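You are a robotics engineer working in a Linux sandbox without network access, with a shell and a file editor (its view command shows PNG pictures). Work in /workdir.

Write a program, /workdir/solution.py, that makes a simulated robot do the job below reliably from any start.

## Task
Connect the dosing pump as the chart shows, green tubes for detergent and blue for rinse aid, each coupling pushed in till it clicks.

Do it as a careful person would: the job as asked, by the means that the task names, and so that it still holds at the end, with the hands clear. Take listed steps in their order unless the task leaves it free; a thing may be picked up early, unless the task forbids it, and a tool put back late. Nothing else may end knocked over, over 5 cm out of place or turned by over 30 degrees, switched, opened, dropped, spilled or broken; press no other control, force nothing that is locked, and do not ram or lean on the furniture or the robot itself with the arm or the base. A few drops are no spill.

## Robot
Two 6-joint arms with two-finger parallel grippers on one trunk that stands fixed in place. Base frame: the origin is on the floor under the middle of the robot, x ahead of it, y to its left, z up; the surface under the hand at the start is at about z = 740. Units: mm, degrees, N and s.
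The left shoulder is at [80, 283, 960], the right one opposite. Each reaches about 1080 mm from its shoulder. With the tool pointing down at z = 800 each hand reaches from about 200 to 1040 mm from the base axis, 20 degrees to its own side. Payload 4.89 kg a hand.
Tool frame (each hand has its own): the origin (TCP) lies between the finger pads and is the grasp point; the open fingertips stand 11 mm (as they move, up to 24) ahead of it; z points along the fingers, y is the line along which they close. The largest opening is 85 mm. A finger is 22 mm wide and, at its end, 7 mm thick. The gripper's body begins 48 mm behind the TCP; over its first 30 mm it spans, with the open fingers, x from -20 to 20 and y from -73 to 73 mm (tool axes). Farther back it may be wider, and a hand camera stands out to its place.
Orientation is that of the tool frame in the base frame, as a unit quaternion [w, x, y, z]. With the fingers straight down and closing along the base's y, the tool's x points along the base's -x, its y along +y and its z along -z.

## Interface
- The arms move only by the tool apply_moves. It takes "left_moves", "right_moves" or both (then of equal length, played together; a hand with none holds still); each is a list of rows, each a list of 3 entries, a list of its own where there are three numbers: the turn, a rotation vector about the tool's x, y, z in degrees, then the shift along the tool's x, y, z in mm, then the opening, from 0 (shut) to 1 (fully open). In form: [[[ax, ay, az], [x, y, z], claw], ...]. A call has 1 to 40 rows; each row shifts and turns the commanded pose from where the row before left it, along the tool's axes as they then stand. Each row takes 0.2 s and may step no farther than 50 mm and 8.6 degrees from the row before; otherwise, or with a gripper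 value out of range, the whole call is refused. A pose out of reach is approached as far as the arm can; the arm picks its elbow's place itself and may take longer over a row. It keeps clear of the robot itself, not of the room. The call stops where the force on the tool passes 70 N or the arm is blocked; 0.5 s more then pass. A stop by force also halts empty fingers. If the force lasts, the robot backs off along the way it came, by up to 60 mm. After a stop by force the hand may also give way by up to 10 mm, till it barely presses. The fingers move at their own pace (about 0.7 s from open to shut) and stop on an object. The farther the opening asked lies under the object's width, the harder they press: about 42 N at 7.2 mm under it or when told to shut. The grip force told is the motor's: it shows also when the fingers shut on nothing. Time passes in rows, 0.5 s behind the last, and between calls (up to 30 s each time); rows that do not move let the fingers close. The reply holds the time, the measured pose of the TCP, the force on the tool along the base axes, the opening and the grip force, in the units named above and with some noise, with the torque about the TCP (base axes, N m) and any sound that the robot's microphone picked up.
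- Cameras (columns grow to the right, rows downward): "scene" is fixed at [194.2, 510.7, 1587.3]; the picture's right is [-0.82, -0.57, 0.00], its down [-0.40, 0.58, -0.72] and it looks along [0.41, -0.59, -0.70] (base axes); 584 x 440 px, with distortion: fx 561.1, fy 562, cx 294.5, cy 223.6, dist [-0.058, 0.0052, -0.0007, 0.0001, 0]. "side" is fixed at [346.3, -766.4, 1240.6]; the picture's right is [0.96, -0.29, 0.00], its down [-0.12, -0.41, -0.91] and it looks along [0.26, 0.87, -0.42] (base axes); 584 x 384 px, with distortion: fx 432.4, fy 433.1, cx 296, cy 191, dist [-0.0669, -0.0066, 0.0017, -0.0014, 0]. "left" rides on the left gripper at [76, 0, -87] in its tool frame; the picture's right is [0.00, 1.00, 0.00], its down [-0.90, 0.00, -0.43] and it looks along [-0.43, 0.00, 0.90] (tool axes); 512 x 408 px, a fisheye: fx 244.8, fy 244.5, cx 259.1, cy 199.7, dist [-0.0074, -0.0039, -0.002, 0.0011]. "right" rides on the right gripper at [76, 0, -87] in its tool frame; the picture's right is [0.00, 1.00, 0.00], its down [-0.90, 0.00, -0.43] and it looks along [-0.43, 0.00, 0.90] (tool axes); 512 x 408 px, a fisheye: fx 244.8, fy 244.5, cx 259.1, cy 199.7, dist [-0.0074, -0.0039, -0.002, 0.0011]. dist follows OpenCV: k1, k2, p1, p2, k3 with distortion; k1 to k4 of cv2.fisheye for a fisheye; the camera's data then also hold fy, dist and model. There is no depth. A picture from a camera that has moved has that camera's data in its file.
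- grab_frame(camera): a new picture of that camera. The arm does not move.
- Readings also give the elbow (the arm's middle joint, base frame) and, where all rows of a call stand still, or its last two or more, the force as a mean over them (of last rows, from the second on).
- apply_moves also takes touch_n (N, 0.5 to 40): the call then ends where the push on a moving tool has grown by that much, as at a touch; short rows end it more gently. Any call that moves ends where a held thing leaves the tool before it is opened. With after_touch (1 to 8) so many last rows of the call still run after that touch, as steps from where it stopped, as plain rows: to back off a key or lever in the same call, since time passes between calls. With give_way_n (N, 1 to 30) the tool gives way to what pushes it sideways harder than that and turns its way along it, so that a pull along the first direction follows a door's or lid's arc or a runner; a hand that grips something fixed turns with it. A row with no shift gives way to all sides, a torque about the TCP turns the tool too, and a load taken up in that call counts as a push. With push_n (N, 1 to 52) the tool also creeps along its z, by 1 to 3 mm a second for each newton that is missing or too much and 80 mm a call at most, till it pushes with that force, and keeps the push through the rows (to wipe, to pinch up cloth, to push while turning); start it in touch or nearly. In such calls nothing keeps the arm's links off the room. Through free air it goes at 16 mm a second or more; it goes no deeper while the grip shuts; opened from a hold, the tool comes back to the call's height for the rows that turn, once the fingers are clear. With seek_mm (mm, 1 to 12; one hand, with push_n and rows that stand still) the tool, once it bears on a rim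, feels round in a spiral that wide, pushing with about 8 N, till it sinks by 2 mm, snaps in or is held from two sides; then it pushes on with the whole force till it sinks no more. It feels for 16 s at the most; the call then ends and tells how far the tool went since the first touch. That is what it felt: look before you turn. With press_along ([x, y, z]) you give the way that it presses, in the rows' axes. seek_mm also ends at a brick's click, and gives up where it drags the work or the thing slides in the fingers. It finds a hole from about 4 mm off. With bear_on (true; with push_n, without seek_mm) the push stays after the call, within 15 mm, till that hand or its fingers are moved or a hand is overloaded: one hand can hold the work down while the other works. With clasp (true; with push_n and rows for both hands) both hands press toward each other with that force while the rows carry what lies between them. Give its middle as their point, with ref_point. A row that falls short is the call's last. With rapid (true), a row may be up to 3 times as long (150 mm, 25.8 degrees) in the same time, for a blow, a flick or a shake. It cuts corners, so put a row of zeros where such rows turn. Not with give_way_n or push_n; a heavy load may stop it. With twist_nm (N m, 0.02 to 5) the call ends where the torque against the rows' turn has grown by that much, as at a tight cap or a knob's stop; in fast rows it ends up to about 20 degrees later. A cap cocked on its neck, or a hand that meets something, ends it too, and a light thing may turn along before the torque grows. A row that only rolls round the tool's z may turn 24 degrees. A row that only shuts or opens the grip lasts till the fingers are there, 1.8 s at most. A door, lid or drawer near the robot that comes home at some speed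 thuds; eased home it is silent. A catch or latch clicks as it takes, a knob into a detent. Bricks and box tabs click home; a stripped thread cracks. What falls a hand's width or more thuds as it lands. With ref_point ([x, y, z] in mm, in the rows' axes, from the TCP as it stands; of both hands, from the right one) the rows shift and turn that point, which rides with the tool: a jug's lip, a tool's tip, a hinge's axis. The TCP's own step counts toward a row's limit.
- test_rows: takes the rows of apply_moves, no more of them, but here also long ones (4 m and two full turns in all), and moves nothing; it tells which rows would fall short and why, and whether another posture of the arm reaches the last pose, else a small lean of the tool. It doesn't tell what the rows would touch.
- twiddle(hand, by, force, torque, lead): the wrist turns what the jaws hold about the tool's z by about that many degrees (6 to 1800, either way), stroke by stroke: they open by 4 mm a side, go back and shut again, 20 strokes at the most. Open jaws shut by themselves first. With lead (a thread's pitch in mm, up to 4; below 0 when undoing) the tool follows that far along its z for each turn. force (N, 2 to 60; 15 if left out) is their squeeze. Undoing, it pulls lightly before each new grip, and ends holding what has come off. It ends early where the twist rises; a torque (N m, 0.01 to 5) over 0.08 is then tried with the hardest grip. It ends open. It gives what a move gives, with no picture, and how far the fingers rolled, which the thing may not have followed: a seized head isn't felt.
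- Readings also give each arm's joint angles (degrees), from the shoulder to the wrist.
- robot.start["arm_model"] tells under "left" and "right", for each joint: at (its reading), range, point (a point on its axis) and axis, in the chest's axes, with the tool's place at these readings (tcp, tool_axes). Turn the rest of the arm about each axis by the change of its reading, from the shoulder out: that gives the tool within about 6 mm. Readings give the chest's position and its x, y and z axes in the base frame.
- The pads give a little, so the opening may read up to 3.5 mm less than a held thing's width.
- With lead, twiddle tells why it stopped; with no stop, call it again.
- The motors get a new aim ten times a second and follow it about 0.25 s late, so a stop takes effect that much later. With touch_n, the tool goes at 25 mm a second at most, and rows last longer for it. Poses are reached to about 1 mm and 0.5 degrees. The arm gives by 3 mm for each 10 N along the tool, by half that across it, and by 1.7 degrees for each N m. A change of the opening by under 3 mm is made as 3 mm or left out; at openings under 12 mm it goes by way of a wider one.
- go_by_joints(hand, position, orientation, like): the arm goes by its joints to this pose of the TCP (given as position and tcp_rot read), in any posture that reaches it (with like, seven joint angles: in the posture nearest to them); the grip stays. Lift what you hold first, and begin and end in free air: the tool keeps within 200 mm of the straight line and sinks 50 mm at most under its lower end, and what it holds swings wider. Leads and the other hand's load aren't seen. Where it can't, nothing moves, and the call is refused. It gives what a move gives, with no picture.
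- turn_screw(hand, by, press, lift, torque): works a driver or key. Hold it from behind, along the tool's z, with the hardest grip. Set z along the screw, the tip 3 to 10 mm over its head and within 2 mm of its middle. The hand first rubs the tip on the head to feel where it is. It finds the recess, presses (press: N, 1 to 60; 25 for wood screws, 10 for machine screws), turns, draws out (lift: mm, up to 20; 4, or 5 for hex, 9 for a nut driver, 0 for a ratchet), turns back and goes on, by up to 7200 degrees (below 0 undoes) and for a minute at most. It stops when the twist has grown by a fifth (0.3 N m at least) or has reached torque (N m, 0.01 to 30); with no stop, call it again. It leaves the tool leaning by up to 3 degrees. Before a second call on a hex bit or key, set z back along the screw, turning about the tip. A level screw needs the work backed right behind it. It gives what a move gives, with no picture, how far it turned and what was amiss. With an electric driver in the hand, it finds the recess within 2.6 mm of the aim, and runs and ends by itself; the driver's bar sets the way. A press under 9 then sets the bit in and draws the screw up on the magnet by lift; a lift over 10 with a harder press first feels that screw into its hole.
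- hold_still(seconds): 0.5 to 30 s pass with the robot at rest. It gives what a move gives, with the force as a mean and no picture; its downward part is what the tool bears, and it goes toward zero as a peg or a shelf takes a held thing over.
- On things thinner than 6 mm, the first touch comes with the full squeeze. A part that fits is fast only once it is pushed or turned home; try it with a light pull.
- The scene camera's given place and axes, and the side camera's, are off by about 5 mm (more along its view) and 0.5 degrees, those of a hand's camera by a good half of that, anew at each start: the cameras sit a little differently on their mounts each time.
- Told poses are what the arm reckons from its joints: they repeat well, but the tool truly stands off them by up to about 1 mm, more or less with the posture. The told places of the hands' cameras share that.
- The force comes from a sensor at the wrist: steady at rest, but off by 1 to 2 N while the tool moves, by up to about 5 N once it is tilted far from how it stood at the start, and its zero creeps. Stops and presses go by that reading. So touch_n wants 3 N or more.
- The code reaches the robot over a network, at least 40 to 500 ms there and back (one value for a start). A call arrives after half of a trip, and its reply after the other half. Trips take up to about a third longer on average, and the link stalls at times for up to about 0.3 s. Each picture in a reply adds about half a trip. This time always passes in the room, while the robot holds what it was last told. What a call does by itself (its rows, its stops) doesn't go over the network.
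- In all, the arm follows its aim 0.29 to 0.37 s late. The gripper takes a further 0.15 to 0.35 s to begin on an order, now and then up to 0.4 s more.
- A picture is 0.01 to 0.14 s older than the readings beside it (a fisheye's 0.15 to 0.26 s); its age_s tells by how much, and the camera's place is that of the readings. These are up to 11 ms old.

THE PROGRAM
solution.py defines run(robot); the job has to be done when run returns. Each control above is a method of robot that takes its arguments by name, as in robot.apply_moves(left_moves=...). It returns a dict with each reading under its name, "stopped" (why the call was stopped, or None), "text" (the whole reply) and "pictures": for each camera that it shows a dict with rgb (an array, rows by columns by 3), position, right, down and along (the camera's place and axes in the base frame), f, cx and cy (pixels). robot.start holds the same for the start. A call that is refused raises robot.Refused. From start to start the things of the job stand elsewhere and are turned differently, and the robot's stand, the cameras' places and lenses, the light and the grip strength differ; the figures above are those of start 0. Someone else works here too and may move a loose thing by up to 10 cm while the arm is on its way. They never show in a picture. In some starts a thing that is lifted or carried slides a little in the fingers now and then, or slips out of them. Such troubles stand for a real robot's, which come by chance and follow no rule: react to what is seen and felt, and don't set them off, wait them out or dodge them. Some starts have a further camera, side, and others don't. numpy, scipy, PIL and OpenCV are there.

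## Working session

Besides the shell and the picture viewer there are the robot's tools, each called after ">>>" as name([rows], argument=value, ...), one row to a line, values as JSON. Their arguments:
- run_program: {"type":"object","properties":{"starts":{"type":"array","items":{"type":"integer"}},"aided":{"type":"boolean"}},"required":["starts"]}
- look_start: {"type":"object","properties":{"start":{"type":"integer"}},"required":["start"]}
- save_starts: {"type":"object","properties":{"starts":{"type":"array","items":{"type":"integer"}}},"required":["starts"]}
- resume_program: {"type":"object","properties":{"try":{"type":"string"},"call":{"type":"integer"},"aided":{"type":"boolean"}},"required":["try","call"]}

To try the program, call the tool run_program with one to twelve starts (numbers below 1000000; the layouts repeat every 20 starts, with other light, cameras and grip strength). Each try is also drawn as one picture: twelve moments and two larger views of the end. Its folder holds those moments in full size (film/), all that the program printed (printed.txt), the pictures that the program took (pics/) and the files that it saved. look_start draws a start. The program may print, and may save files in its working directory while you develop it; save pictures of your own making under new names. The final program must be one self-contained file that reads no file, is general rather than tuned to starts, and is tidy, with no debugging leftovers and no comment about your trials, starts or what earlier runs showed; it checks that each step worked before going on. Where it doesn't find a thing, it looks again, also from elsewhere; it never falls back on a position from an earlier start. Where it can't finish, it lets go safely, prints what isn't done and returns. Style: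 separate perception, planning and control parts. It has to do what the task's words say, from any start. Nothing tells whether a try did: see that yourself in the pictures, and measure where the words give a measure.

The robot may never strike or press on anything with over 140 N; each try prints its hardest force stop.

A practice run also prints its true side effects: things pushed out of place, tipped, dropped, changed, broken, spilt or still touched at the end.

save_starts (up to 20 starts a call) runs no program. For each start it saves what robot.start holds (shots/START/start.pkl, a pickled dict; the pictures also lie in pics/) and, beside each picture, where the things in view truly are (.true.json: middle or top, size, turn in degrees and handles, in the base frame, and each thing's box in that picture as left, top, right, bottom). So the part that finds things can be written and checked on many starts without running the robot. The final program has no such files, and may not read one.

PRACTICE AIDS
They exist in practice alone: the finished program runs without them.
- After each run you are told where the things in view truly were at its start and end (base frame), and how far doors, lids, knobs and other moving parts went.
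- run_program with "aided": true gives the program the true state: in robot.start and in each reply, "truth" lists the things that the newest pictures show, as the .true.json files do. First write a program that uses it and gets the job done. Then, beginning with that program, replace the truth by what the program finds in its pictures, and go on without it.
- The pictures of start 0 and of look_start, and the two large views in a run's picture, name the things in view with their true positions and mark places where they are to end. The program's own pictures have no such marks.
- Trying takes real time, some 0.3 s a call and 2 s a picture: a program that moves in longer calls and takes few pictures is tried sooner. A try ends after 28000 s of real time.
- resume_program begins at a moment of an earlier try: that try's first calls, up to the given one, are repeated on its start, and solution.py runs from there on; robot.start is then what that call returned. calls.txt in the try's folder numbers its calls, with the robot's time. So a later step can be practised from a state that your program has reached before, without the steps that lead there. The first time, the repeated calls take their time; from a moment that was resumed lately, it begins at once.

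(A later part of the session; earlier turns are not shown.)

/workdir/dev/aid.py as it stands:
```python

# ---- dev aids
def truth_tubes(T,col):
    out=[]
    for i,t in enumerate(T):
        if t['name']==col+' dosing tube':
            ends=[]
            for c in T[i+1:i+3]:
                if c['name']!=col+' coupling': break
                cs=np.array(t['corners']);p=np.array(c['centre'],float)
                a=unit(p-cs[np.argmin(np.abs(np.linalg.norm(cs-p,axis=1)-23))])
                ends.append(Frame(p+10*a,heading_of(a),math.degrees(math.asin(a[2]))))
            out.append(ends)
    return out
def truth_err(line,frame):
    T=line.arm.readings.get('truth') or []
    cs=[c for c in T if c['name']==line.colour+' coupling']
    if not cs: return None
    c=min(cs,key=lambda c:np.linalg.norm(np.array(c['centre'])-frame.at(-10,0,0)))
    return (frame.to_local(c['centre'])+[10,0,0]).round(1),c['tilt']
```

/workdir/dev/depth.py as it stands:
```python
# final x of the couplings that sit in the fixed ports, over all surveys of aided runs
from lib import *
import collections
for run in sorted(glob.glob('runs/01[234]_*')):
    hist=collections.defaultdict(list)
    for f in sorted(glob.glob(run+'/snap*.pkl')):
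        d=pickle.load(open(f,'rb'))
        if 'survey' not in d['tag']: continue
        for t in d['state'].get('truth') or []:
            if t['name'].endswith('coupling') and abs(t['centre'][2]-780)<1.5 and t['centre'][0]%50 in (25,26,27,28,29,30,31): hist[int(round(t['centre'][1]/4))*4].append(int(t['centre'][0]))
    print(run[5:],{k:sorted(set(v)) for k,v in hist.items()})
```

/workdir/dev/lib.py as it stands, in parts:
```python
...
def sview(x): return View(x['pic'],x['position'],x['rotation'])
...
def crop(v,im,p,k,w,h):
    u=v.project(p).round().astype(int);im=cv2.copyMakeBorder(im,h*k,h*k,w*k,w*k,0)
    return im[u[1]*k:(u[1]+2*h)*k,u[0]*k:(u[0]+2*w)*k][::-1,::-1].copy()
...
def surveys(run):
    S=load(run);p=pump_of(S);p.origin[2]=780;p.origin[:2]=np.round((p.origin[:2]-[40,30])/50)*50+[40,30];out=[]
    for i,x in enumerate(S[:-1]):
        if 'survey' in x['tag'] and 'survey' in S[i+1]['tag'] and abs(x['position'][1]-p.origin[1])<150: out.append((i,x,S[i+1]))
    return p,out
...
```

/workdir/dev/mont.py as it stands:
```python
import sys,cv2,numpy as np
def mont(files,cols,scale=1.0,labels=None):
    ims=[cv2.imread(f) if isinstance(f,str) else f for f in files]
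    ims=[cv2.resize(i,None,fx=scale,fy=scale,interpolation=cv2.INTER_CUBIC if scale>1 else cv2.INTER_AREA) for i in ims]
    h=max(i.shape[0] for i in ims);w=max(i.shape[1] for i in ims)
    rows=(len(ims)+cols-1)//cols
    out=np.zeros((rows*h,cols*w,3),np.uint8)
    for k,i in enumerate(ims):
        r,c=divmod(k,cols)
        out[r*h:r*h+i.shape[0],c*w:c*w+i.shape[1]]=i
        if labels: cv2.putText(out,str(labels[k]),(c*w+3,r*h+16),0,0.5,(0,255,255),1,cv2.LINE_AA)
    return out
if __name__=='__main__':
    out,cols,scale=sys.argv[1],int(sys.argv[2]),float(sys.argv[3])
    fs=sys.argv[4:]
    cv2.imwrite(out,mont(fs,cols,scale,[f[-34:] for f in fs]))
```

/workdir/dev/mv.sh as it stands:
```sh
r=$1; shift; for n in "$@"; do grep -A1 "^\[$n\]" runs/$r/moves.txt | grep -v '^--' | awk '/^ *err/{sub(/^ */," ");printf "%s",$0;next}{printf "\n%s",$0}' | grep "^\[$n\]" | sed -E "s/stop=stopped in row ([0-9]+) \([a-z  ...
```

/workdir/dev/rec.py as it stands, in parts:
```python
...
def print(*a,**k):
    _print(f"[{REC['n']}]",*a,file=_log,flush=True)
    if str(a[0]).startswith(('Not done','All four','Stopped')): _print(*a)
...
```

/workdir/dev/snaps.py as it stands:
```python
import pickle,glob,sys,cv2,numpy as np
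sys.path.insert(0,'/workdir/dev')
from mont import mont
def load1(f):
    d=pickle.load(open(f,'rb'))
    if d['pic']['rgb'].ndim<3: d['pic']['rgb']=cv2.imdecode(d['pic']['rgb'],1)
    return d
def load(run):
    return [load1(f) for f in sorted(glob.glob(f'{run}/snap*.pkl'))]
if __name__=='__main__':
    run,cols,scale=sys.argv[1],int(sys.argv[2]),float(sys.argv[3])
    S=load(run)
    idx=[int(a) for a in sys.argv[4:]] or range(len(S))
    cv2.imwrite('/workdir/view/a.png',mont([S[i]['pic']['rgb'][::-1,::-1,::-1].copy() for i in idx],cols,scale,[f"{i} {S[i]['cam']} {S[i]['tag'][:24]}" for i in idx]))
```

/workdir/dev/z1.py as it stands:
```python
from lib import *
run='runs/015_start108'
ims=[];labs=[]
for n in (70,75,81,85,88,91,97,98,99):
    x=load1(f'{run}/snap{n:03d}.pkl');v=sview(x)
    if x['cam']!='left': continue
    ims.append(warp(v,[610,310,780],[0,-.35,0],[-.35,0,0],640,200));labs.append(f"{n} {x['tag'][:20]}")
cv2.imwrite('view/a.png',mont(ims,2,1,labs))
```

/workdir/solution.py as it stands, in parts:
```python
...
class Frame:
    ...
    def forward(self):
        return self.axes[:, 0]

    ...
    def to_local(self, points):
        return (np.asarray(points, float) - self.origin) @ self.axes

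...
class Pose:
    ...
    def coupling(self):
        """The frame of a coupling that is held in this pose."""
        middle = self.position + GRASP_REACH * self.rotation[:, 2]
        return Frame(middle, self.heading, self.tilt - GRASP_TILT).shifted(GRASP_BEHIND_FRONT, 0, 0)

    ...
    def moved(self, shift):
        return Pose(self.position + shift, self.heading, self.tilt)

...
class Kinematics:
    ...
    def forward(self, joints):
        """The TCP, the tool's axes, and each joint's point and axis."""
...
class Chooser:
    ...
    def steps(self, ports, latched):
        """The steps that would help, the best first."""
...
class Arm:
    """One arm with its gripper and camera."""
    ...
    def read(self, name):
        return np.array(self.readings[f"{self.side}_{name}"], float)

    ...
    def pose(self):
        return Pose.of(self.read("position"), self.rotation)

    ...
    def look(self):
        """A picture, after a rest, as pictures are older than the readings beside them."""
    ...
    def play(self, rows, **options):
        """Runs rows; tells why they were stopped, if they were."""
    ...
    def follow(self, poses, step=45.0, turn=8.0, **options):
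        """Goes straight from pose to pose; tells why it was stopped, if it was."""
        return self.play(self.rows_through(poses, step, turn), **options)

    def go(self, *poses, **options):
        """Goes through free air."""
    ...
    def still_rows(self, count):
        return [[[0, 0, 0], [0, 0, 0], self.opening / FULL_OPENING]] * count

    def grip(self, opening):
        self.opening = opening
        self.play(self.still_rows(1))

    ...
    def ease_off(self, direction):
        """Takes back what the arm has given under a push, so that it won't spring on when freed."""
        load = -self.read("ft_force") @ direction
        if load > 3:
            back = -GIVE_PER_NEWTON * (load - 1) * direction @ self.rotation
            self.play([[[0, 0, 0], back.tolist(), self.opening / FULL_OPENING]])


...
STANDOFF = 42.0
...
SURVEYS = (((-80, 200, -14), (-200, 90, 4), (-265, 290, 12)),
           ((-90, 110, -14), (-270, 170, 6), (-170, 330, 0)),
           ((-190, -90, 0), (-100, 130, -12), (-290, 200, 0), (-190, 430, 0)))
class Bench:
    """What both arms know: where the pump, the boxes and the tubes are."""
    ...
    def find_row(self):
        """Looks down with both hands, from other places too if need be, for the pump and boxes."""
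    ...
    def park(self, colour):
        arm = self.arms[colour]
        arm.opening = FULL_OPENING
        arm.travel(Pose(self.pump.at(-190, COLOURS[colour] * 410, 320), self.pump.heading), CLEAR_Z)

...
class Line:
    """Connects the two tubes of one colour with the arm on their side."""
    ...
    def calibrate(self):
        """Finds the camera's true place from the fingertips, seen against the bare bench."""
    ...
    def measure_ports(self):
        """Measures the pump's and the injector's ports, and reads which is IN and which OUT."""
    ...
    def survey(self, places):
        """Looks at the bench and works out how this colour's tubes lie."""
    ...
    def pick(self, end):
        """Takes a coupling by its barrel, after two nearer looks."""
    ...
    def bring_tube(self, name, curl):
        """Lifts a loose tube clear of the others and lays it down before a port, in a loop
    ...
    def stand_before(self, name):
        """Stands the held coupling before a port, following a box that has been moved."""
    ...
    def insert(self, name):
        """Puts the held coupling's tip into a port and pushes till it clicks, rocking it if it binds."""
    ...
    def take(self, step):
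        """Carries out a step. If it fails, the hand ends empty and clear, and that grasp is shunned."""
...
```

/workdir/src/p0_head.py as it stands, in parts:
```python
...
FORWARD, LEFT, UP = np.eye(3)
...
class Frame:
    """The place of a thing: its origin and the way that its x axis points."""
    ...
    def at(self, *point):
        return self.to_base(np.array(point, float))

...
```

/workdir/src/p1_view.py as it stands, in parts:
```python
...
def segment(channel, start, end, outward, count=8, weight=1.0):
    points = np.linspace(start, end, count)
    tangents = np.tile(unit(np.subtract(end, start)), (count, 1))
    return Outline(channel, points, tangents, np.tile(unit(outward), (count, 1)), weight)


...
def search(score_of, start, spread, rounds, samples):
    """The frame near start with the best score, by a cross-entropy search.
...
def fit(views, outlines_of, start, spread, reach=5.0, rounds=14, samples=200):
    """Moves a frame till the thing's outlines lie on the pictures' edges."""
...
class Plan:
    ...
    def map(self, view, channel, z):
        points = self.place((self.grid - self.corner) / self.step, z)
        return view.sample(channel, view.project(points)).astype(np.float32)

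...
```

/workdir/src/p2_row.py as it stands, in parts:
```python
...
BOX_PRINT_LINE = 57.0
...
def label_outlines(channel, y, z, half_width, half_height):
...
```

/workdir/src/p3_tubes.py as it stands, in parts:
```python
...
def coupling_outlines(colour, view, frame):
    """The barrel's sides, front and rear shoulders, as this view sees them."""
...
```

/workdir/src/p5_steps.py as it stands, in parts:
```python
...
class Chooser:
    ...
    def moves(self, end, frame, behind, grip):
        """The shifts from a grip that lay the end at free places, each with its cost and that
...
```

View /workdir/view/a.png

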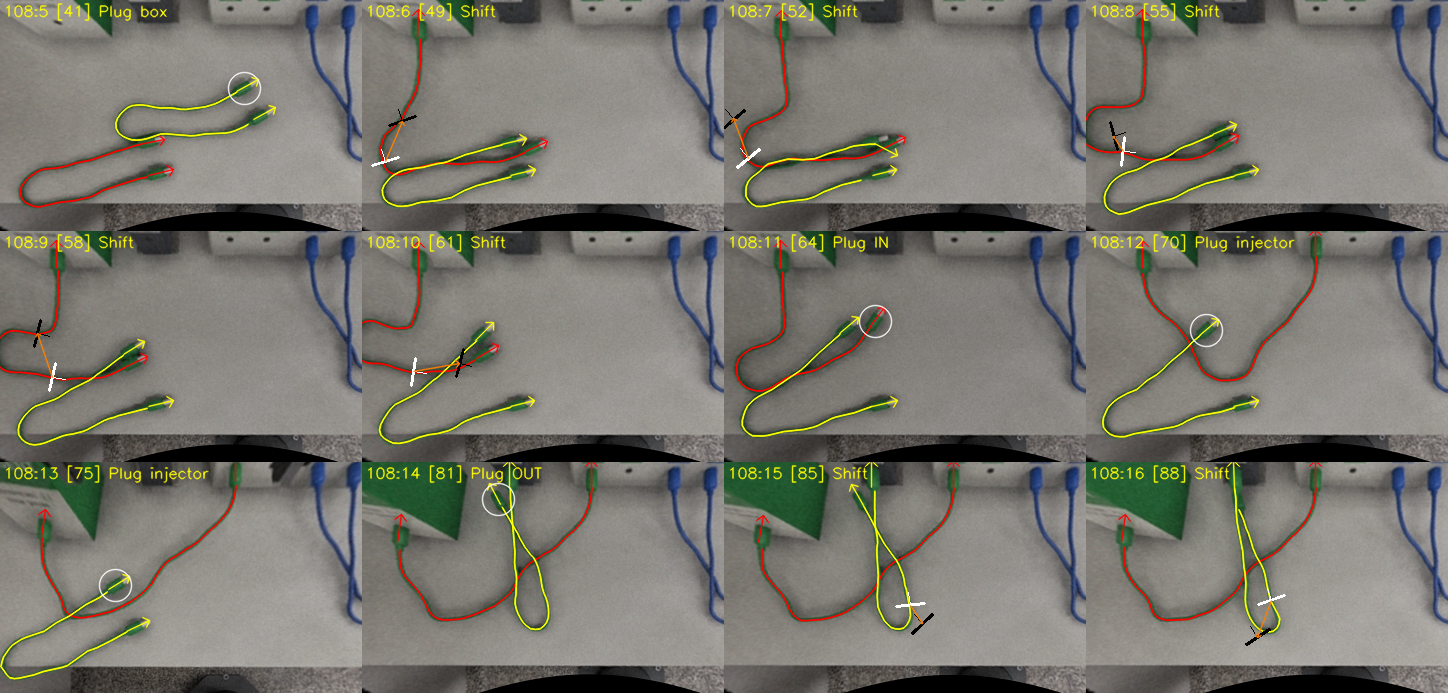

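```bash
cd /workdir; python3 dev/depth.py | cut -c1-220; python3 dev/z1.py
```

```text
012_start20 {-304: [681], -4: [680], -168: [680], -56: [680], 112: [679, 680], 232: [680], 64: [680]}
012_start21 {-104: [730], -272: [730], -152: [730], 240: [728], 16: [730], -40: [730], 128: [730]}
012_start22 {-52: [679, 680], -220: [680], -104: [680], 64: [680], 12: [680], 180: [680]}
012_start23 {-408: [677], -104: [680], -152: [680], -272: [680]}
012_start24 {0: [580], -56: [580], -168: [580], 380: [579], 112: [580], 232: [580], 64: [580]}
012_start25 {-4: [780], -168: [780], 0: [780], -56: [780], 112: [780], 116: [780], 364: [780], 232: [780], 64: [780]}
012_start26 {-104: [730], -272: [730], -152: [730], 16: [730], 268: [730], -40: [730], 128: [730]}
012_start27 {0: [680], -168: [680], -56: [680], 328: [678], 112: [680], 232: [680], 64: [680]}
012_start28 {164: [580], 112: [580], 280: [580], 48: [580]}
012_start29 {-388: [580], -104: [576, 579, 580], -384: [578], -380: [576], -152: [580], -336: [525], 16: [580], -40: [580], -36: [580], 128: [580], -272: [580]}
012_start30 {-376: [730], -104: [730], -152: [730], -272: [730], 16: [730], -40: [730], 128: [730]}
012_start31 {48: [629, 630], -4: [630], -120: [630], 392: [626], 164: [630], 280: [630], 112: [630]}
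013_start22 {}
013_start25 {}
013_start26 {}
014_start32 {0: [630], -168: [630], -56: [630], 112: [630], 116: [630], 232: [630], 64: [630]}
014_start33 {-52: [730], -220: [730], -104: [730], 64: [730], 12: [730], 180: [730]}
014_start34 {-52: [629, 630], -220: [630], -104: [630], 292: [628], 64: [630], 12: [630], 180: [630]}
014_start35 {-52: [730], -104: [730], -220: [730], 64: [730], 12: [730], 180: [730]}
014_start36 {-392: [628], -104: [630], -152: [630], -272: [630], 16: [630], 128: [630], -40: [630]}
014_start37 {48: [780], -4: [780], -120: [780], 404: [726], 164: [780], 280: [780], 112: [780]}
014_start38 {-104: [630], -272: [630], -152: [630], 16: [630], 128: [630], -40: [630]}
014_start39 {-104: [780], -384: [731], -272: [780], -152: [780], 16: [780], -40: [780], 128: [780]}
014_start43 {-104: [680], -152: [680], -272: [680], 276: [629], 16: [680], 128: [680], -40: [680]}
014_start45 {0: [780], -168: [780], -56: [780], 112: [780], 116: [779], 232: [780], 64: [780]}
014_start46 {-104: [730], -272: [730], -152: [730], 16: [730], 268: [728], -40: [730], 128: [730]}
014_start49 {-388: [579], -104: [580], -384: [579], -380: [577], -272: [580], -152: [580], 244: [575], 16: [580], -40: [580], 128: [580]}
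```

View /workdir/view/a.png

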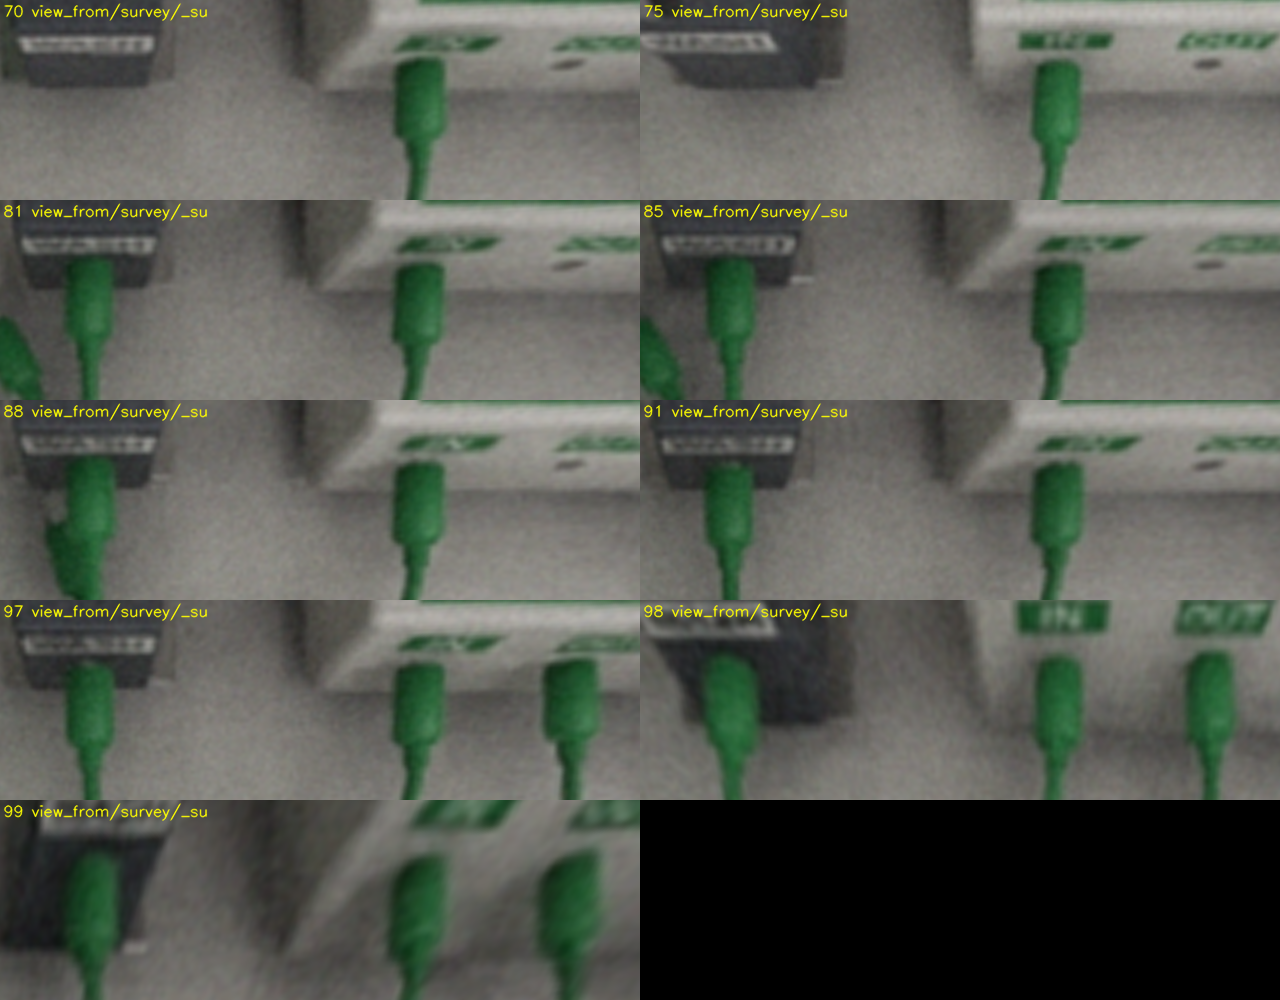

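```bash
cd /workdir; sh dev/mv.sh 015_start108 84 85 88 91; echo; cat dev/exp_ins.py | head -50; cat dev/build.sh; grep -n "snap" runs/015_start108/calls.txt | head; head -5 runs/015_start108/calls.txt
```

```text
[84] t=977.1 left n=6 {} p=[554.2 305.1 954.8] h=28.5 tilt=28.2 F=[0.8 1.4 0.9] w=30.0 err [ 0. -0.3 -0.2]
[84] t=980.3 left n=2 {touch_n: 6.0} p=[554.5 305.5 897.7] h=29.1 tilt=27.9 F=[0.3 0.3 0.1] w=30.0 err [0.3 0.1 0.5]
[85] t=986.9 left n=4 {touch_n: 6.0} p=[553.3 305.9 805.9] h=29.0 tilt=28.2 F=[-0.6 2.3 -0.7] w=29.7 STOP 4 the force on the tool changed by a[] err [0.1 1.3 3.7]
[85] t=987.9 left n=1 {} p=[553.3 305.8 806.2] h=29.0 tilt=28.2 F=[-0.8 2.2 -0.1] w=29.7 
[85] t=990.6 left n=1 {touch_n: 12.0} p=[534. 294.9 846.1] h=29.0 tilt=28.2 F=[ 0.6 1. -0.5] w=30.0 err [-0.7 -0.6 0.2]
[85] t=992.3 left n=4 {} p=[534.7 294.7 955.3] h=29.0 tilt=28.2 F=[0.3 1.2 0.2] w=30.0 err [ 0.7 -0.2 0.3]
[85] t=994.9 left n=8 {} p=[559.7 279.7 957.8] h=0.7 tilt=-14.1 F=[-0.8 -0.5 0.4] w=85.1 err [-0.2 0.6 0.3]
[88] t=1008.8 left n=5 {} p=[395.5 231.7 954.4] h=6.9 tilt=0.0 F=[-0.4 0.3 0.8] w=30.0 err [-0.3 0.2 -0.6]
[88] t=1016.7 left n=4 {touch_n: 6.0} p=[396.5 231.2 779. ] h=6.9 tilt=-0.2 F=[-0.5 -0.9 1.6] w=30.0 err [ 0.7 -0.3 0. ]
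[88] t=1018.3 left n=1 {touch_n: 4} p=[395.8 231.4 764.5] h=6.4 tilt=0.0 F=[-0.3 0.2 0.8] w=30.0 err [-0. -0.1 0.5]
[88] t=1020.0 left n=1 {} p=[395.8 231.5 764.4] h=6.4 tilt=0.0 F=[-0.2 0.3 1.3] w=5.3 
[88] t=1023.3 left n=6 {touch_n: 6.0} p=[366.1 211.5 788.9] h=42.8 tilt=-0.2 F=[ 0.7 0.4 -0.2] w=5.3 err [-0. -0.1 -0.1]
[88] t=1024.8 left n=1 {touch_n: 4} p=[366.1 211.2 780.8] h=42.8 tilt=-0.0 F=[ 0.2 -0.7 2. ] w=5.3 STOP 1 the force on the tool changed by a[] err [-0. -0.4 15.8]
[88] t=1026.3 left n=1 {} p=[366.3 211.4 781.1] h=42.7 tilt=0.1 F=[1.3 0.1 0.5] w=30.0 
[88] t=1029.0 left n=2 {touch_n: 12.0} p=[365.9 211.2 825.8] h=42.7 tilt=0.1 F=[ 1.1 -0.5 0.1] w=30.0 err [-0.3 -0.2 -0.3]
[88] t=1030.7 left n=4 {} p=[365.8 211.4 955.2] h=42.8 tilt=0.1 F=[-0.1 -0.7 0.8] w=30.0 err [-0.1 0.2 0.2]
[88] t=1033.9 left n=7 {} p=[560.3 279.6 958.3] h=0.7 tilt=-14.1 F=[-0.2 -1. 0. ] w=85.1 err [0.4 0.5 0.8]
[91] t=1048.9 left n=5 {} p=[403.2 232.4 955.3] h=18.6 tilt=-0.1 F=[-0.5 -0.3 0.7] w=30.4 err [-0.3 -0.2 0.3]
[91] t=1056.8 left n=4 {touch_n: 6.0} p=[403.6 232.4 778.7] h=18.6 tilt=0.1 F=[-0.4 -0.7 0.4] w=30.4 err [ 0.1 -0.2 -0.3]
[91] t=1058.2 left n=1 {touch_n: 4} p=[403.9 232.4 764.2] h=18.1 tilt=0.1 F=[-0.3 -0.6 1.2] w=30.4 err [ 0.4 -0.2 0.2]
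[91] t=1059.7 left n=1 {} p=[403.9 232.4 764.4] h=18.1 tilt=-0.3 F=[-0.7 -0.5 1.7] w=5.3 
[91] t=1064.1 left n=4 {touch_n: 6.0} p=[344.2 254.7 787.9] h=34.6 tilt=0.0 F=[1.6 0.2 0.3] w=5.3 err [-0.5 -0.3 -1.1]
[91] t=1065.8 left n=1 {touch_n: 4} p=[344.8 255.1 766.1] h=34.6 tilt=-0.1 F=[-0.1 0.7 1.8] w=5.3 err [0.1 0.1 1.1]
[91] t=1067.5 left n=1 {} p=[344.9 255.1 765.7] h=34.6 tilt=0.3 F=[-0.3 -0.1 1.4] w=30.0 
[91] t=1070.2 left n=1 {touch_n: 12.0} p=[344.1 254.9 810.5] h=34.6 tilt=0.2 F=[-0.4 -0.3 -0.3] w=30.0 err [-0.5 -0.3 -0.2]
[91] t=1072.1 left n=5 {} p=[348.5 256.4 952.4] h=35.5 tilt=1.1 F=[ 12.8 3.4 -10.2] w=30.7 err [ 4.4 1.5 -2.6]
[91] t=1073.2 left n=1 {} p=[343.3 254.3 955.1] h=34.6 tilt=0.1 F=[ 12.9 3. -10.9] w=30.4 err [-0.8 -0.6 0.1]
[91] t=1076.3 left n=6 {} p=[558.2 274.6 957.5] h=-0.1 tilt=-14.7 F=[-0.2 -1.2 -0.2] w=85.1 [heard: thud] err [-1.7 -4.5 0. ]
[91] t=1077.4 left n=1 {} p=[559.3 279.4 957.7] h=0.4 tilt=-13.7 F=[-0.4 -0.7 0.6] w=85.1 err [-0.6 0.3 0.2]


def _run(robot):
    global GRASP_TILT
    bench=Bench(robot);bench.find_row();bench.park('green')
    line=Line(bench,'blue');line.calibrate();line.measure_ports();arm=line.arm
    for k in range(5):
        line.survey(SURVEYS[0])
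        st=next(line.chooser.steps(line.ports,line.latched))
        if isinstance(st,Plug): break
        line.take(st)
    line.pick(st.end);line.bring_tube('OUT',st.end.curl);sag=line.sag
    for d,dz in ((0,0),(0,1),(0,-1),(0,2),(0,-2),(-3,0),(3,0),(-5,0.8),(5,-0.8),(0,0),(-8,1.5),(8,-1.5),(0,0)):
        GRASP_TILT=28.0
        port=line.sight_port('OUT')
        print('CASE',d,dz);_print('CASE',d,dz,file=_mv)
        GRASP_TILT=28.0+d;line.sag=sag+dz
        try:
            line.insert(port)
            arm.go(arm.pose.moved(-STANDOFF*port.forward),step=4)
        except Setback as e: print(e)
cd /workdir && cat src/p*.py dev/rec.py > solution.py && python3 -m py_compile solution.py && wc -l solution.py
1 2.2 s apply_moves
2 3.9 s apply_moves
3 5.1 s hold_still
4 5.3 s grab_frame
5 6.6 s hold_still
```

```bash
cd /workdir; cat > dev/exp_pull.py <<'E'


def _run(robot):
    bench=Bench(robot);bench.find_row();bench.park('green')
    line=Line(bench,'blue');line.calibrate();line.measure_ports();arm=line.arm
    for k in range(5):
        line.survey(SURVEYS[0])
        st=next(line.chooser.steps(line.ports,line.latched))
        if isinstance(st,Plug): break
        line.take(st)
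    line.pick(st.end);line.bring_tube('OUT',st.end.curl)
    def tx(port):
        r=robot.grab_frame(camera='right');cs=[c for c in r['truth'] if c['name']=='blue coupling']
        c=min(cs,key=lambda c:np.linalg.norm(np.array(c['centre'])-port.origin));return c['centre'][0]
    def stepby(port,d,n,stop=None):
        out=[]
        for i in range(n):
            arm.heard=''
            arm.play([[[0,0,0],(d*port.forward@arm.rotation).tolist(),0]]+arm.still_rows(3))
            x=tx(port)
            out.append(f"{arm.read('ft_force')@port.forward:.0f}N/{port.to_local(arm.pose.coupling.origin)[0]:.1f}/{x:.0f}{arm.heard[6:]}")
            if stop and stop(x): break
        print('   ',d,' '.join(out));return x
    for name in ('OUT','injector'):
        port=line.ports[name]
        line.stand_before(name);line.insert(name);x0=tx(port);print('IN',name,x0)
        stepby(port,-0.8,24,lambda x:x<x0-9)
        stepby(port,0.8,30,lambda x:-arm.read('ft_force')@port.forward>26)
        arm.ease_off(port.forward)
        for k in (1,2,3):
            stepby(port,-0.8,24,lambda x:x<=x0-k)
            stepby(port,0.8,30,lambda x:-arm.read('ft_force')@port.forward>26)
            arm.ease_off(port.forward)
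        arm.go(arm.pose.moved(-STANDOFF*port.forward),step=4)
E
cp solution.py dev/sol_015.py; cat src/p*.py dev/rec.py dev/exp_pull.py > solution.py; python3 -m py_compile solution.py
```

```text
(no output)
```

>>> run_program(starts=[21], aided=true)

```text
start 21: the program ran to its end; ended at 606 s after 544 calls; force stops 0; side effects: blue tube b is still touched; picture: runs/016_start21/film.png
truly, at the start (base frame, mm): green dosing tube middle [482.0, 98.0, 744.0]; green coupling middle [485.0, -32.0, 748.0], turned -153.0 degrees; green coupling middle [536.0, -21.0, 748.0], turned -100.0 degrees; green dosing tube middle [687.0, 57.0, 744.0]; green coupling middle [618.0, -50.0, 748.0], turned -171.0 degrees; green coupling middle [665.0, -72.0, 748.0], turned -136.0 degrees; blue dosing tube middle [503.0, -378.0, 744.0]; blue coupling middle [482.0, -250.0, 748.0], turned -163.0 degrees; blue coupling middle [534.0, -252.0, 748.0], turned -149.0 degrees; blue dosing tube middle [617.0, -295.0, 744.0]; blue coupling middle [570.0, -174.0, 748.0], turned -151.0 degrees; blue coupling middle [621.0, -166.0, 748.0], turned -137.0 degrees; detergent box middle [789.0, 236.0, 825.0], turned -95.0 degrees; rinse aid box middle [761.0, -387.0, 825.0], turned -102.0 degrees
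truly, at the end (base frame, mm): green dosing tube middle [482.0, 98.0, 744.0]; green coupling middle [485.0, -32.0, 748.0], turned -153.0 degrees; green coupling middle [536.0, -21.0, 748.0], turned -152.0 degrees; green dosing tube middle [687.0, 57.0, 744.0]; green coupling middle [618.0, -50.0, 748.0], turned -155.0 degrees; green coupling middle [665.0, -72.0, 748.0], turned -136.0 degrees; blue dosing tube middle [500.0, -378.0, 744.0]; blue coupling middle [456.0, -251.0, 748.0], turned -161.0 degrees; blue coupling middle [534.0, -252.0, 748.0], turned -170.0 degrees; blue dosing tube middle [544.0, -224.0, 752.0]; blue coupling middle [595.0, -70.0, 748.0], turned 154.0 degrees; blue coupling middle [690.0, -270.0, 778.0], turned 172.0 degrees; rinse aid box middle [761.0, -387.0, 825.0], turned -102.0 degrees; steel baffle middle [715.0, -634.0, 749.0], turned -90.0 degrees; tube chart middle [1018.0, -112.0, 873.0], turned -92.0 degrees; detergent box middle [789.0, 236.0, 825.0], turned -95.0 degrees
```

```bash
cd /workdir; grep -v -E "survey|picked|inhand|hole" runs/016_start21/log.txt | cut -c1-700
```

```text
[13]   inserted [ 2.1 -0.3  0.3] heard: snap rocks 1
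[13] IN OUT 730.0
[13]     -0.8 -2N/2.1/730 4N/2.0/730 6N/2.0/730 9N/2.0/730 11N/1.9/730 10N/1.1/729 11N/-0.1/728 11N/-0.2/728 11N/-1.3/726 11N/-1.3/726 5N/-4.8/723 5N/-5.2/723 5N/-6.4/721 0N/-8.4/719 pop
[13]     0.8 -0N/-8.4/719 -3N/-7.7/720 -4N/-7.4/720 -5N/-7.2/720 -1N/-4.9/723 -1N/-4.4/723 -4N/-4.2/724 -4N/-4.2/724 -6N/-3.6/724 -8N/-3.1/725 -8N/-3.1/725 -10N/-2.7/725 -11N/-2.5/725 -14N/-1.9/726 -15N/-1.8/726 -15N/-1.8/726 -9N/2.2/730 snap -12N/2.1/730 -12N/2.1/730 -17N/2.2/730 -16N/2.2/730 -21N/2.2/730 -23N/2.3/730 -25N/2.4/730 -27N/2.3/730
[13]     -0.8 -1N/2.2/730 3N/2.1/730 3N/2.1/730 8N/2.1/730 10N/2.1/730 10N/2.1/730 11N/1.0/729
[13]     0.8 9N/0.9/729 6N/0.9/728 4N/0.9/728 2N/0.9/728 -0N/0.8/728 -5N/0.9/729 -5N/0.9/729 -7N/1.0/729 -7N/1.5/729 -10N/2.1/730 -11N/2.1/730 -13N/2.1/730 -15N/2.1/730 -20N/2.2/730 -20N/2.3/730 -22N/2.2/730 -24N/2.3/730 -26N/2.2/730
[13]     -0.8 0N/2.1/730 -0N/2.1/730 4N/2.1/730 7N/2.0/730 9N/2.0/730 11N/1.9/730 12N/1.3/729 11N/0.9/728
[13]     0.8 11N/0.7/728 7N/0.7/728 5N/0.7/728 5N/0.7/728 0N/0.7/728 -4N/0.8/728 -4N/0.8/728 -6N/0.8/728 -6N/1.3/729 -9N/2.3/730 -9N/2.3/730 -11N/2.3/730 -15N/2.4/730 -15N/2.4/730 -20N/2.5/730 -22N/2.4/730 -24N/2.5/730 -27N/2.5/730
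[13]     -0.8 -0N/2.3/730 4N/2.3/730 4N/2.3/730 7N/2.3/730 9N/2.2/730 11N/2.2/730 12N/0.8/728 12N/0.7/728 12N/-0.4/727
[13]     0.8 9N/-0.5/727 7N/-0.6/727 5N/-0.6/727 1N/-0.5/727 1N/-0.6/727 -4N/-0.5/727 -4N/-0.5/727 -6N/-0.5/727 -7N/0.6/728 -6N/1.3/729 -6N/1.8/730 -8N/2.0/730 -10N/2.1/730 -15N/2.1/730 -14N/2.1/730 -19N/2.2/730 -19N/2.2/730 -22N/2.2/730 -26N/2.3/730
[14]   inserted [ 2.8 -0.5 -0.1] heard: snap rocks 1
[14] IN injector 730.0
[14]     -0.8 3N/2.8/730 2N/2.8/730 6N/2.8/730 9N/2.7/730 11N/2.6/730 11N/1.8/729 12N/1.1/728 11N/0.6/728 11N/-0.7/726 4N/-3.9/723 5N/-4.7/723 5N/-5.5/722 -0N/-8.0/719 pop
[14]     0.8 -1N/-7.8/720 -3N/-7.1/720 -4N/-6.8/720 -5N/-6.4/721 -2N/-4.0/723 -2N/-4.0/723 -4N/-3.7/724 -6N/-3.2/724 -8N/-2.7/724 -9N/-2.7/724 -11N/-2.2/725 -12N/-2.2/725 -12N/-2.2/725 -15N/-1.3/726 -17N/-1.0/726 -12N/1.3/728 -9N/2.6/730 snap -14N/2.7/730 -14N/2.7/730 -18N/2.7/730 -20N/2.8/730 -22N/2.8/730 -24N/2.8/730 -27N/2.8/730
[14]     -0.8 -1N/2.7/730 2N/2.7/730 6N/2.7/730 6N/2.7/730 11N/2.5/730 11N/2.5/730 12N/2.2/729
[14]     0.8 12N/2.0/729 6N/1.9/729 7N/1.9/729 3N/1.9/729 2N/1.9/729 -2N/1.9/729 -4N/2.0/729 -6N/1.9/729 -8N/2.4/729 -8N/2.6/730 -13N/2.7/730 -13N/2.7/730 -18N/2.8/730 -18N/2.8/730 -20N/2.8/730 -23N/2.8/730 -25N/2.9/730 -29N/3.0/730
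[14]     -0.8 2N/2.9/730 2N/2.9/730 6N/2.9/730 9N/2.8/730 11N/2.7/730 12N/2.2/729 12N/1.7/729 12N/0.6/728
[14]     0.8 11N/0.5/727 6N/0.5/727 7N/0.5/727 2N/0.4/727 -0N/0.5/727 -2N/0.5/727 -5N/0.5/727 -8N/0.9/728 -7N/0.9/728 -8N/1.3/729 -8N/2.6/730 -12N/2.7/730 -14N/2.6/730 -14N/2.6/730 -18N/2.7/730 -21N/2.7/730 -22N/2.8/730 -25N/2.8/730 -28N/3.1/730
[14]     -0.8 2N/2.7/730 2N/2.7/730 7N/2.7/730 10N/2.7/730 11N/2.5/730 12N/2.0/729 12N/1.1/728 12N/0.3/728 12N/-0.2/727
[14]     0.8 12N/-0.4/727 7N/-0.4/727 7N/-0.4/727 3N/-0.4/727 3N/-0.4/727 -2N/-0.4/727 -5N/-0.4/727 -6N/-0.3/727 -8N/0.1/727 -8N/0.8/728 -8N/1.4/729 -8N/2.5/730 -9N/2.7/730 -14N/2.8/730 -14N/2.8/730 -18N/2.8/730 -20N/2.9/730 -22N/2.9/730 -25N/3.0/730 -26N/2.9/730
[14] real 871 cpu 11
```

```bash
cd /workdir; cat > dev/z2.py <<'E'
from lib import *
ims=[];labs=[]
for run in ('015_start108','015_start100','014_start35'):
    L=pickle.load(open(f'runs/{run}/surveys.pkl','rb'))
    for d in L[-2:]:
        b=Frame(*d['ports']['box'])
        for n in d['snaps']:
            v=sview(load1(f'runs/{run}/snap{n:03d}.pkl'))
            im=cv2.resize(np.asarray(v.picture['rgb'])[...,::-1],None,fx=2,fy=2,interpolation=cv2.INTER_CUBIC)
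            ims.append(crop(v,im,b.at(0,0,40),2,105,70));labs.append(f'{run[4:]} {n}')
cv2.imwrite('view/a.png',mont(ims[:12],3,1,labs[:12]))
E
python3 dev/z2.py
```

```text
(no output)
```

View /workdir/view/a.png

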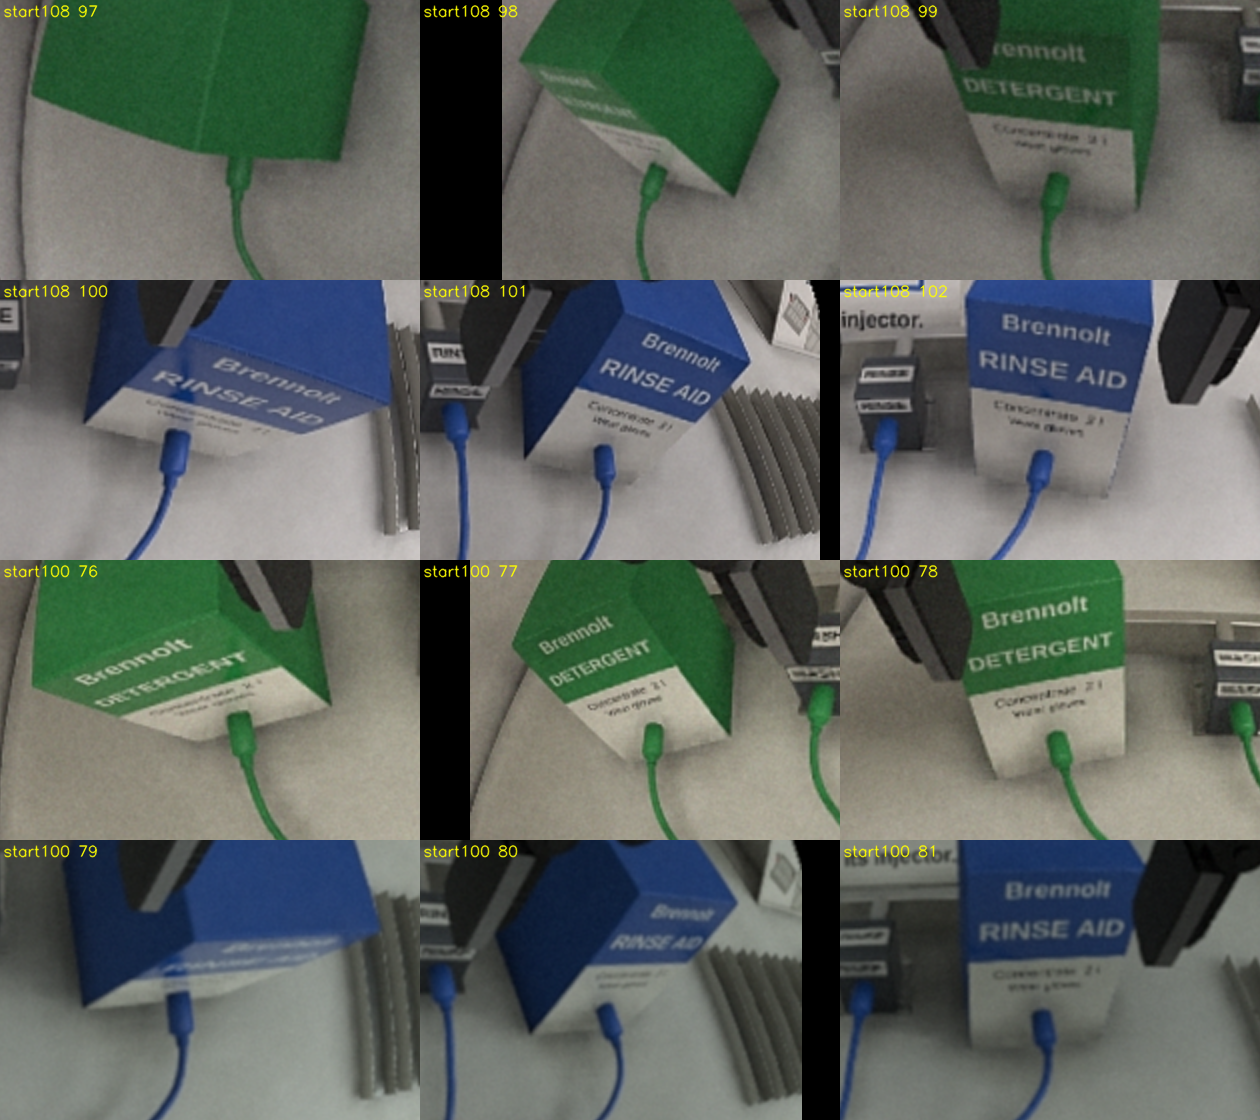

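```bash
cd /workdir; nproc; cat > dev/seat.py <<'E'
from lib import *
from multiprocessing import Pool
def face(name,colour):
    if name=='box': return lambda *_:[segment(colour,(0,-45,BOX_PRINT_LINE),(0,45,BOX_PRINT_LINE),-UP,30)]
    if name=='injector': return lambda *_:label_outlines("light",0,21.5,21,7)
    return lambda *_:label_outlines(colour,0,22,14.5,7)
def one(run):
    out=[]
    for k,d in enumerate(pickle.load(open(run+'/surveys.pkl','rb'))):
        col=d['col'];V=[sview(load1(f'{run}/snap{n:03d}.pkl')) for n in d['snaps']]
        if len(V)!=3: continue
        for e in d['ends']:
            name=e['port']
            if not name: continue
            port=Frame(*d['ports'][name]);row=[]
            for v in V:
                f=fit([v],face(name,col),port,(2.5,1.5*(name!='box'),0,3*(name=='box'),0),5,12,100)
                c=fit([v],lambda view,frame:coupling_outlines(col,view,frame),port,(2.5,2,0,3,0),5,12,100)
                row+=[port.to_local(c.origin)[0],f.to_local(c.origin)[0]]
            out.append((run[5:],k,col,name,*row))
    return out
if __name__=='__main__':
    with Pool(6) as p: R=sum(p.map(one,sorted(glob.glob('runs/01[245]_*'))),[])
    pickle.dump(R,open('dev/seat.pkl','wb'))
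E
OMP_NUM_THREADS=1 OPENBLAS_NUM_THREADS=1 timeout 550 python3 dev/seat.py; cat > dev/seat2.py <<'E'
import pickle,numpy as np
R=pickle.load(open('dev/seat.pkl','rb'));np.set_printoptions(precision=2,suppress=True,linewidth=200)
for name in ('IN','OUT','injector','box'):
    A=np.array([r[4:] for r in R if r[3]==name]);m=np.median(A,0)
    print(name,len(A),'median',m,'mad',1.48*np.median(abs(A-m),0),'p2',np.percentile(A-m,2,axis=0))
    first={};D=[]
    for r in R:
        if r[3]==name:
            key=(r[0],r[2])
            if key in first: D.append(np.array(r[4:])-first[key])
            else: first[key]=np.array(r[4:])
    D=np.array(D);print('   diff mad',1.48*np.median(abs(D),0),'p2',np.percentile(D,2,axis=0))
for r in R:
    if r[0]=='015_start108' and r[2]=='green': print(r[1],r[3],np.array(r[4:]))
E
python3 dev/seat2.py
```

```text
2
IN 428 median [ 0.8   0.45  0.53  0.73 -0.01  0.34] mad [0.91 0.27 0.82 0.37 1.42 0.49] p2 [-1.6  -0.64 -1.78 -0.84 -3.   -0.87]
   diff mad [0.38 0.36 0.4  0.42 0.53 0.47] p2 [-1.29 -1.43 -1.39 -1.28 -1.35 -1.57]
OUT 227 median [ 0.25  0.51  0.21  0.83 -0.68  0.46] mad [0.69 0.22 0.87 0.34 1.25 0.4 ] p2 [-0.96 -0.45 -1.33 -0.68 -2.78 -0.83]
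   diff mad [0.31 0.27 0.33 0.31 0.44 0.38] p2 [-0.72 -0.71 -0.7  -0.7  -1.1  -0.95]
injector 155 median [1.95 1.82 1.55 2.19 0.81 2.07] mad [1.15 0.3  0.87 0.39 1.55 0.51] p2 [-2.18 -0.79 -2.29 -0.9  -3.77 -1.22]
   diff mad [0.33 0.37 0.39 0.35 0.5  0.64] p2 [-1.26 -1.39 -1.1  -0.93 -1.47 -1.35]
box 522 median [ 0.27  0.02 -0.26 -1.01 -0.73 -1.36] mad [0.52 0.44 0.77 0.65 0.92 0.66] p2 [-2.38 -5.6  -1.55 -1.68 -2.09 -1.89]
   diff mad [0.61 0.24 0.73 0.4  0.8  0.49] p2 [-2.49 -2.94 -2.11 -1.85 -2.18 -2.05]
6 box [ 0.52 -0.09 -0.09 -0.31 -1.47 -0.08]
7 box [ 1.37 -0.07  1.08 -0.76 -0.21 -1.28]
8 box [ 0.74  0.46 -0.93 -1.24 -0.86 -1.46]
9 box [ 1.14  0.39  0.61 -0.43 -1.4  -1.35]
10 box [ 0.99 -0.02  0.   -0.96 -1.14 -1.24]
11 box [-0.22 -0.04 -0.45 -0.56 -1.77 -1.29]
12 IN [ 0.59  1.29 -0.37  0.77 -1.87  1.17]
12 box [ 1.29  0.52  0.17 -0.45 -1.2  -0.58]
13 IN [-0.68 -0.26 -3.05 -1.03 -1.27 -0.11]
13 box [ -1.55 -10.01  -2.03  -1.86  -1.13  -1.54]
14 IN [-0.87 -0.54 -1.68  0.57 -2.44 -1.05]
14 box [-3.12 -6.97 -1.75 -1.92 -1.21 -1.67]
14 injector [ 0.65  1.77 -0.77  1.29 -0.84  1.88]
15 IN [-0.98 -0.82 -1.75 -0.77 -3.14 -1.17]
15 box [ -1.66 -10.17  -1.37  -1.74  -1.46  -1.92]
15 injector [ 0.87  1.77 -0.01  1.92 -1.35  2.05]
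16 IN [-0.67 -0.64 -1.76 -0.38 -2.9  -0.44]
16 box [-3.51 -9.59 -1.25 -1.57 -2.59 -2.58]
16 injector [ 1.12  2.3   0.19  1.86 -1.54  1.68]
17 IN [-0.8  -0.14 -2.23 -0.45 -3.72 -0.87]
17 box [-2.21 -9.53 -1.54 -1.93 -2.38 -2.27]
17 injector [-1.74 -0.28 -2.17  0.56 -4.02 -0.17]
18 IN [-1.   -0.78 -1.36 -0.51 -2.83 -0.61]
18 box [ -2.82 -19.78  -1.11  -1.95  -2.28  -2.13]
18 OUT [-0.33  0.8  -0.38  1.08 -1.88  1.25]
18 injector [-1.72 -0.41 -1.79  0.03 -3.12  0.49]
```

```bash
cd /workdir; for r in runs/01[45]_*; do grep -B1 "was stopped" $r/log.txt | grep -v "^--" | sed -E 's/: stopped: .*//;s/ the (left|right) arm was stopped: stopped in / /;s/\((left|right) hand.*//' | tr '\n' ' ' | sed "s|^|${r#runs/} |"; echo; done | grep .; echo; python3 - <<'E'
import re,glob
for r in sorted(glob.glob('runs/01[245]_*')):
    L=[l for l in open(r+'/moves.txt') if l.startswith('[')]
    for i,l in enumerate(L):
        m=re.search(r"\[(\d+)\] t=(\S+) (\w+) n=(\d+) (\{.*?\}) p=\[(.*?)\] .*F=\[(.*?)\].* w=(\S+)",l)
        F=[float(x) for x in m[7].split()];p=[float(x) for x in m[6].split()];w=float(m[8])
        f=sum(x*x for x in F)**.5
        if (w>25 and f>4.5 and p[2]>800) or 'thud' in l or 'pop' in l: print(r[5:],m[1],m[3],m[5],[round(x) for x in p],F,w,'thud' if 'thud' in l else '','pop' if 'pop' in l else '')
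E
```

```text
014_start32 [59] STEP Shift  [59] green: row 5  
014_start34 [23] STEP Shift  [23] blue: row 4  
014_start39 [23] STEP Shift  [23] blue: row 5  
014_start45 [56] STEP Shift  [56] green: row 5  
014_start49 [23] STEP Shift  [23] blue: row 5  
015_start100 [61] STEP Shift  [61] green: row 5  
015_start102 [61] STEP Shift  [61] green: row 4  
015_start108 [75]   picked 15.5 26.4 28.0  [75] green: row 4  [75] green: row 1  [84] STEP Plug OUT [85] green: row 4  
015_start110 [29]   picked 15.7 26.8 28.2  [29] blue: row 6  
015_start111 [24] STEP Shift  [24] blue: row 4  
015_start114 [24] STEP Shift  [24] blue: row 4  

012_start22 54 right {'touch_n': 12.0} [500, -156, 805] [6.4, 3.7, -1.5] 31.2  
012_start22 144 left {} [661, 180, 957] [0.9, -1.6, 0.7] 85.2 thud 
012_start23 119 left {} [659, 129, 959] [-0.1, 0.1, -1.2] 85.3 thud 
012_start23 128 left {} [660, 129, 958] [-0.8, 0.2, -0.8] 85.3 thud 
012_start23 140 left {} [659, 130, 957] [-0.9, 0.4, -0.8] 85.0 thud 
012_start23 143 left {} [659, 129, 958] [0.3, -0.7, -0.8] 85.3 thud 
012_start23 155 left {} [660, 129, 958] [-0.1, -0.7, -1.8] 85.3 thud 
012_start28 90 right {'touch_n': 6.0} [476, -86, 1168] [-0.2, -1.7, 0.9] 16.1 thud 
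012_start29 63 right {} [406, -288, 947] [20.6, 16.5, -24.4] 33.5  
012_start29 68 right {} [522, -155, 799] [1.8, -0.8, -0.3] 15.8  pop
012_start29 73 right {} [519, -104, 798] [1.4, -0.8, 0.0] 16.6  pop
012_start29 112 right {'touch_n': 12.0} [422, -316, 814] [5.1, 1.5, -2.2] 31.3  
012_start29 162 left {} [560, 130, 957] [-1.1, 0.9, 0.0] 85.3 thud 
012_start29 240 right {'touch_n': 12.0} [418, -360, 816] [2.9, 3.3, -1.8] 30.2  
012_start29 267 right {'touch_n': 6.0} [470, -224, 807] [-0.8, -0.2, 0.1] 16.9  pop
012_start29 279 right {} [411, -338, 955] [-0.8, 1.2, -0.6] 29.5 thud 
012_start29 288 right {} [386, -338, 955] [0.3, 0.7, -0.3] 29.5 thud 
012_start29 294 right {} [564, -268, 801] [-1.8, 6.1, -0.8] 28.8  
014_start32 12 right {'touch_n': 6.0} [534, -142, 1166] [-0.2, 0.8, -1.0] 15.6 thud 
014_start32 59 left {'touch_n': 12.0} [452, 269, 811] [4.6, -0.5, -1.9] 30.8  
014_start38 12 right {'touch_n': 6.0} [535, -278, 1168] [-0.3, 1.4, -0.2] 15.7 thud 
014_start45 56 left {} [592, 301, 955] [-1.3, -0.5, -1.1] 30.4 thud 
015_start102 73 left {'touch_n': 12.0} [641, 180, 834] [-1.6, -4.5, -0.5] 29.7  
015_start108 75 left {'touch_n': 12.0} [452, 463, 814] [4.8, -7.0, -1.7] 30.7  
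015_start108 75 left {} [452, 464, 814] [5.8, -8.2, -1.7] 30.4  
015_start108 75 left {'touch_n': 12.0} [442, 468, 839] [4.2, -7.1, -2.5] 30.7  
015_start108 75 left {} [547, 189, 956] [-0.6, -0.6, 1.4] 85.1 thud 
015_start108 91 left {} [348, 256, 952] [12.8, 3.4, -10.2] 30.7  
015_start108 91 left {} [343, 254, 955] [12.9, 3.0, -10.9] 30.4  
015_start108 91 left {} [558, 275, 958] [-0.2, -1.2, -0.2] 85.1 thud 
```

```bash
cd /workdir; awk '$2>1058 && $2<1078' runs/015_start108/calls.txt; awk '$2>834 && $2<850' runs/015_start108/calls.txt; cat > dev/exp_hook.py <<'E'


def _run(robot):
    arm=Arm(robot,'left',dict(robot.start));arm.opening=30
    def shot(k):
        arm.look()
        for cam in ('scene','side'):
            try: robot.grab_frame(camera=cam)
            except Exception as e: print(e)
        print(k,arm.pose.position.round(),arm.read('ft_force'),arm.width)
    shot('open')
    for k in range(4):
        st=arm.follow([arm.pose.moved(40*UP)],touch_n=4);shot(st)
        if st: break
    arm.grip(85);shot('wide')
E
cat src/p*.py dev/rec.py dev/exp_hook.py > solution.py; python3 -m py_compile solution.py
```

```text
452 1058.2 s apply_moves
453 1059.7 s apply_moves
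454 1064.1 s apply_moves
455 1065.8 s apply_moves
456 1067.5 s apply_moves
457 1070.2 s apply_moves
458 1072.1 s apply_moves
459 1073.2 s apply_moves
460 1076.3 s apply_moves
461 1077.4 s apply_moves
362 834.5 s apply_moves
363 835.5 s apply_moves
364 837.2 s apply_moves
365 838.7 s apply_moves
366 846.0 s apply_moves
```

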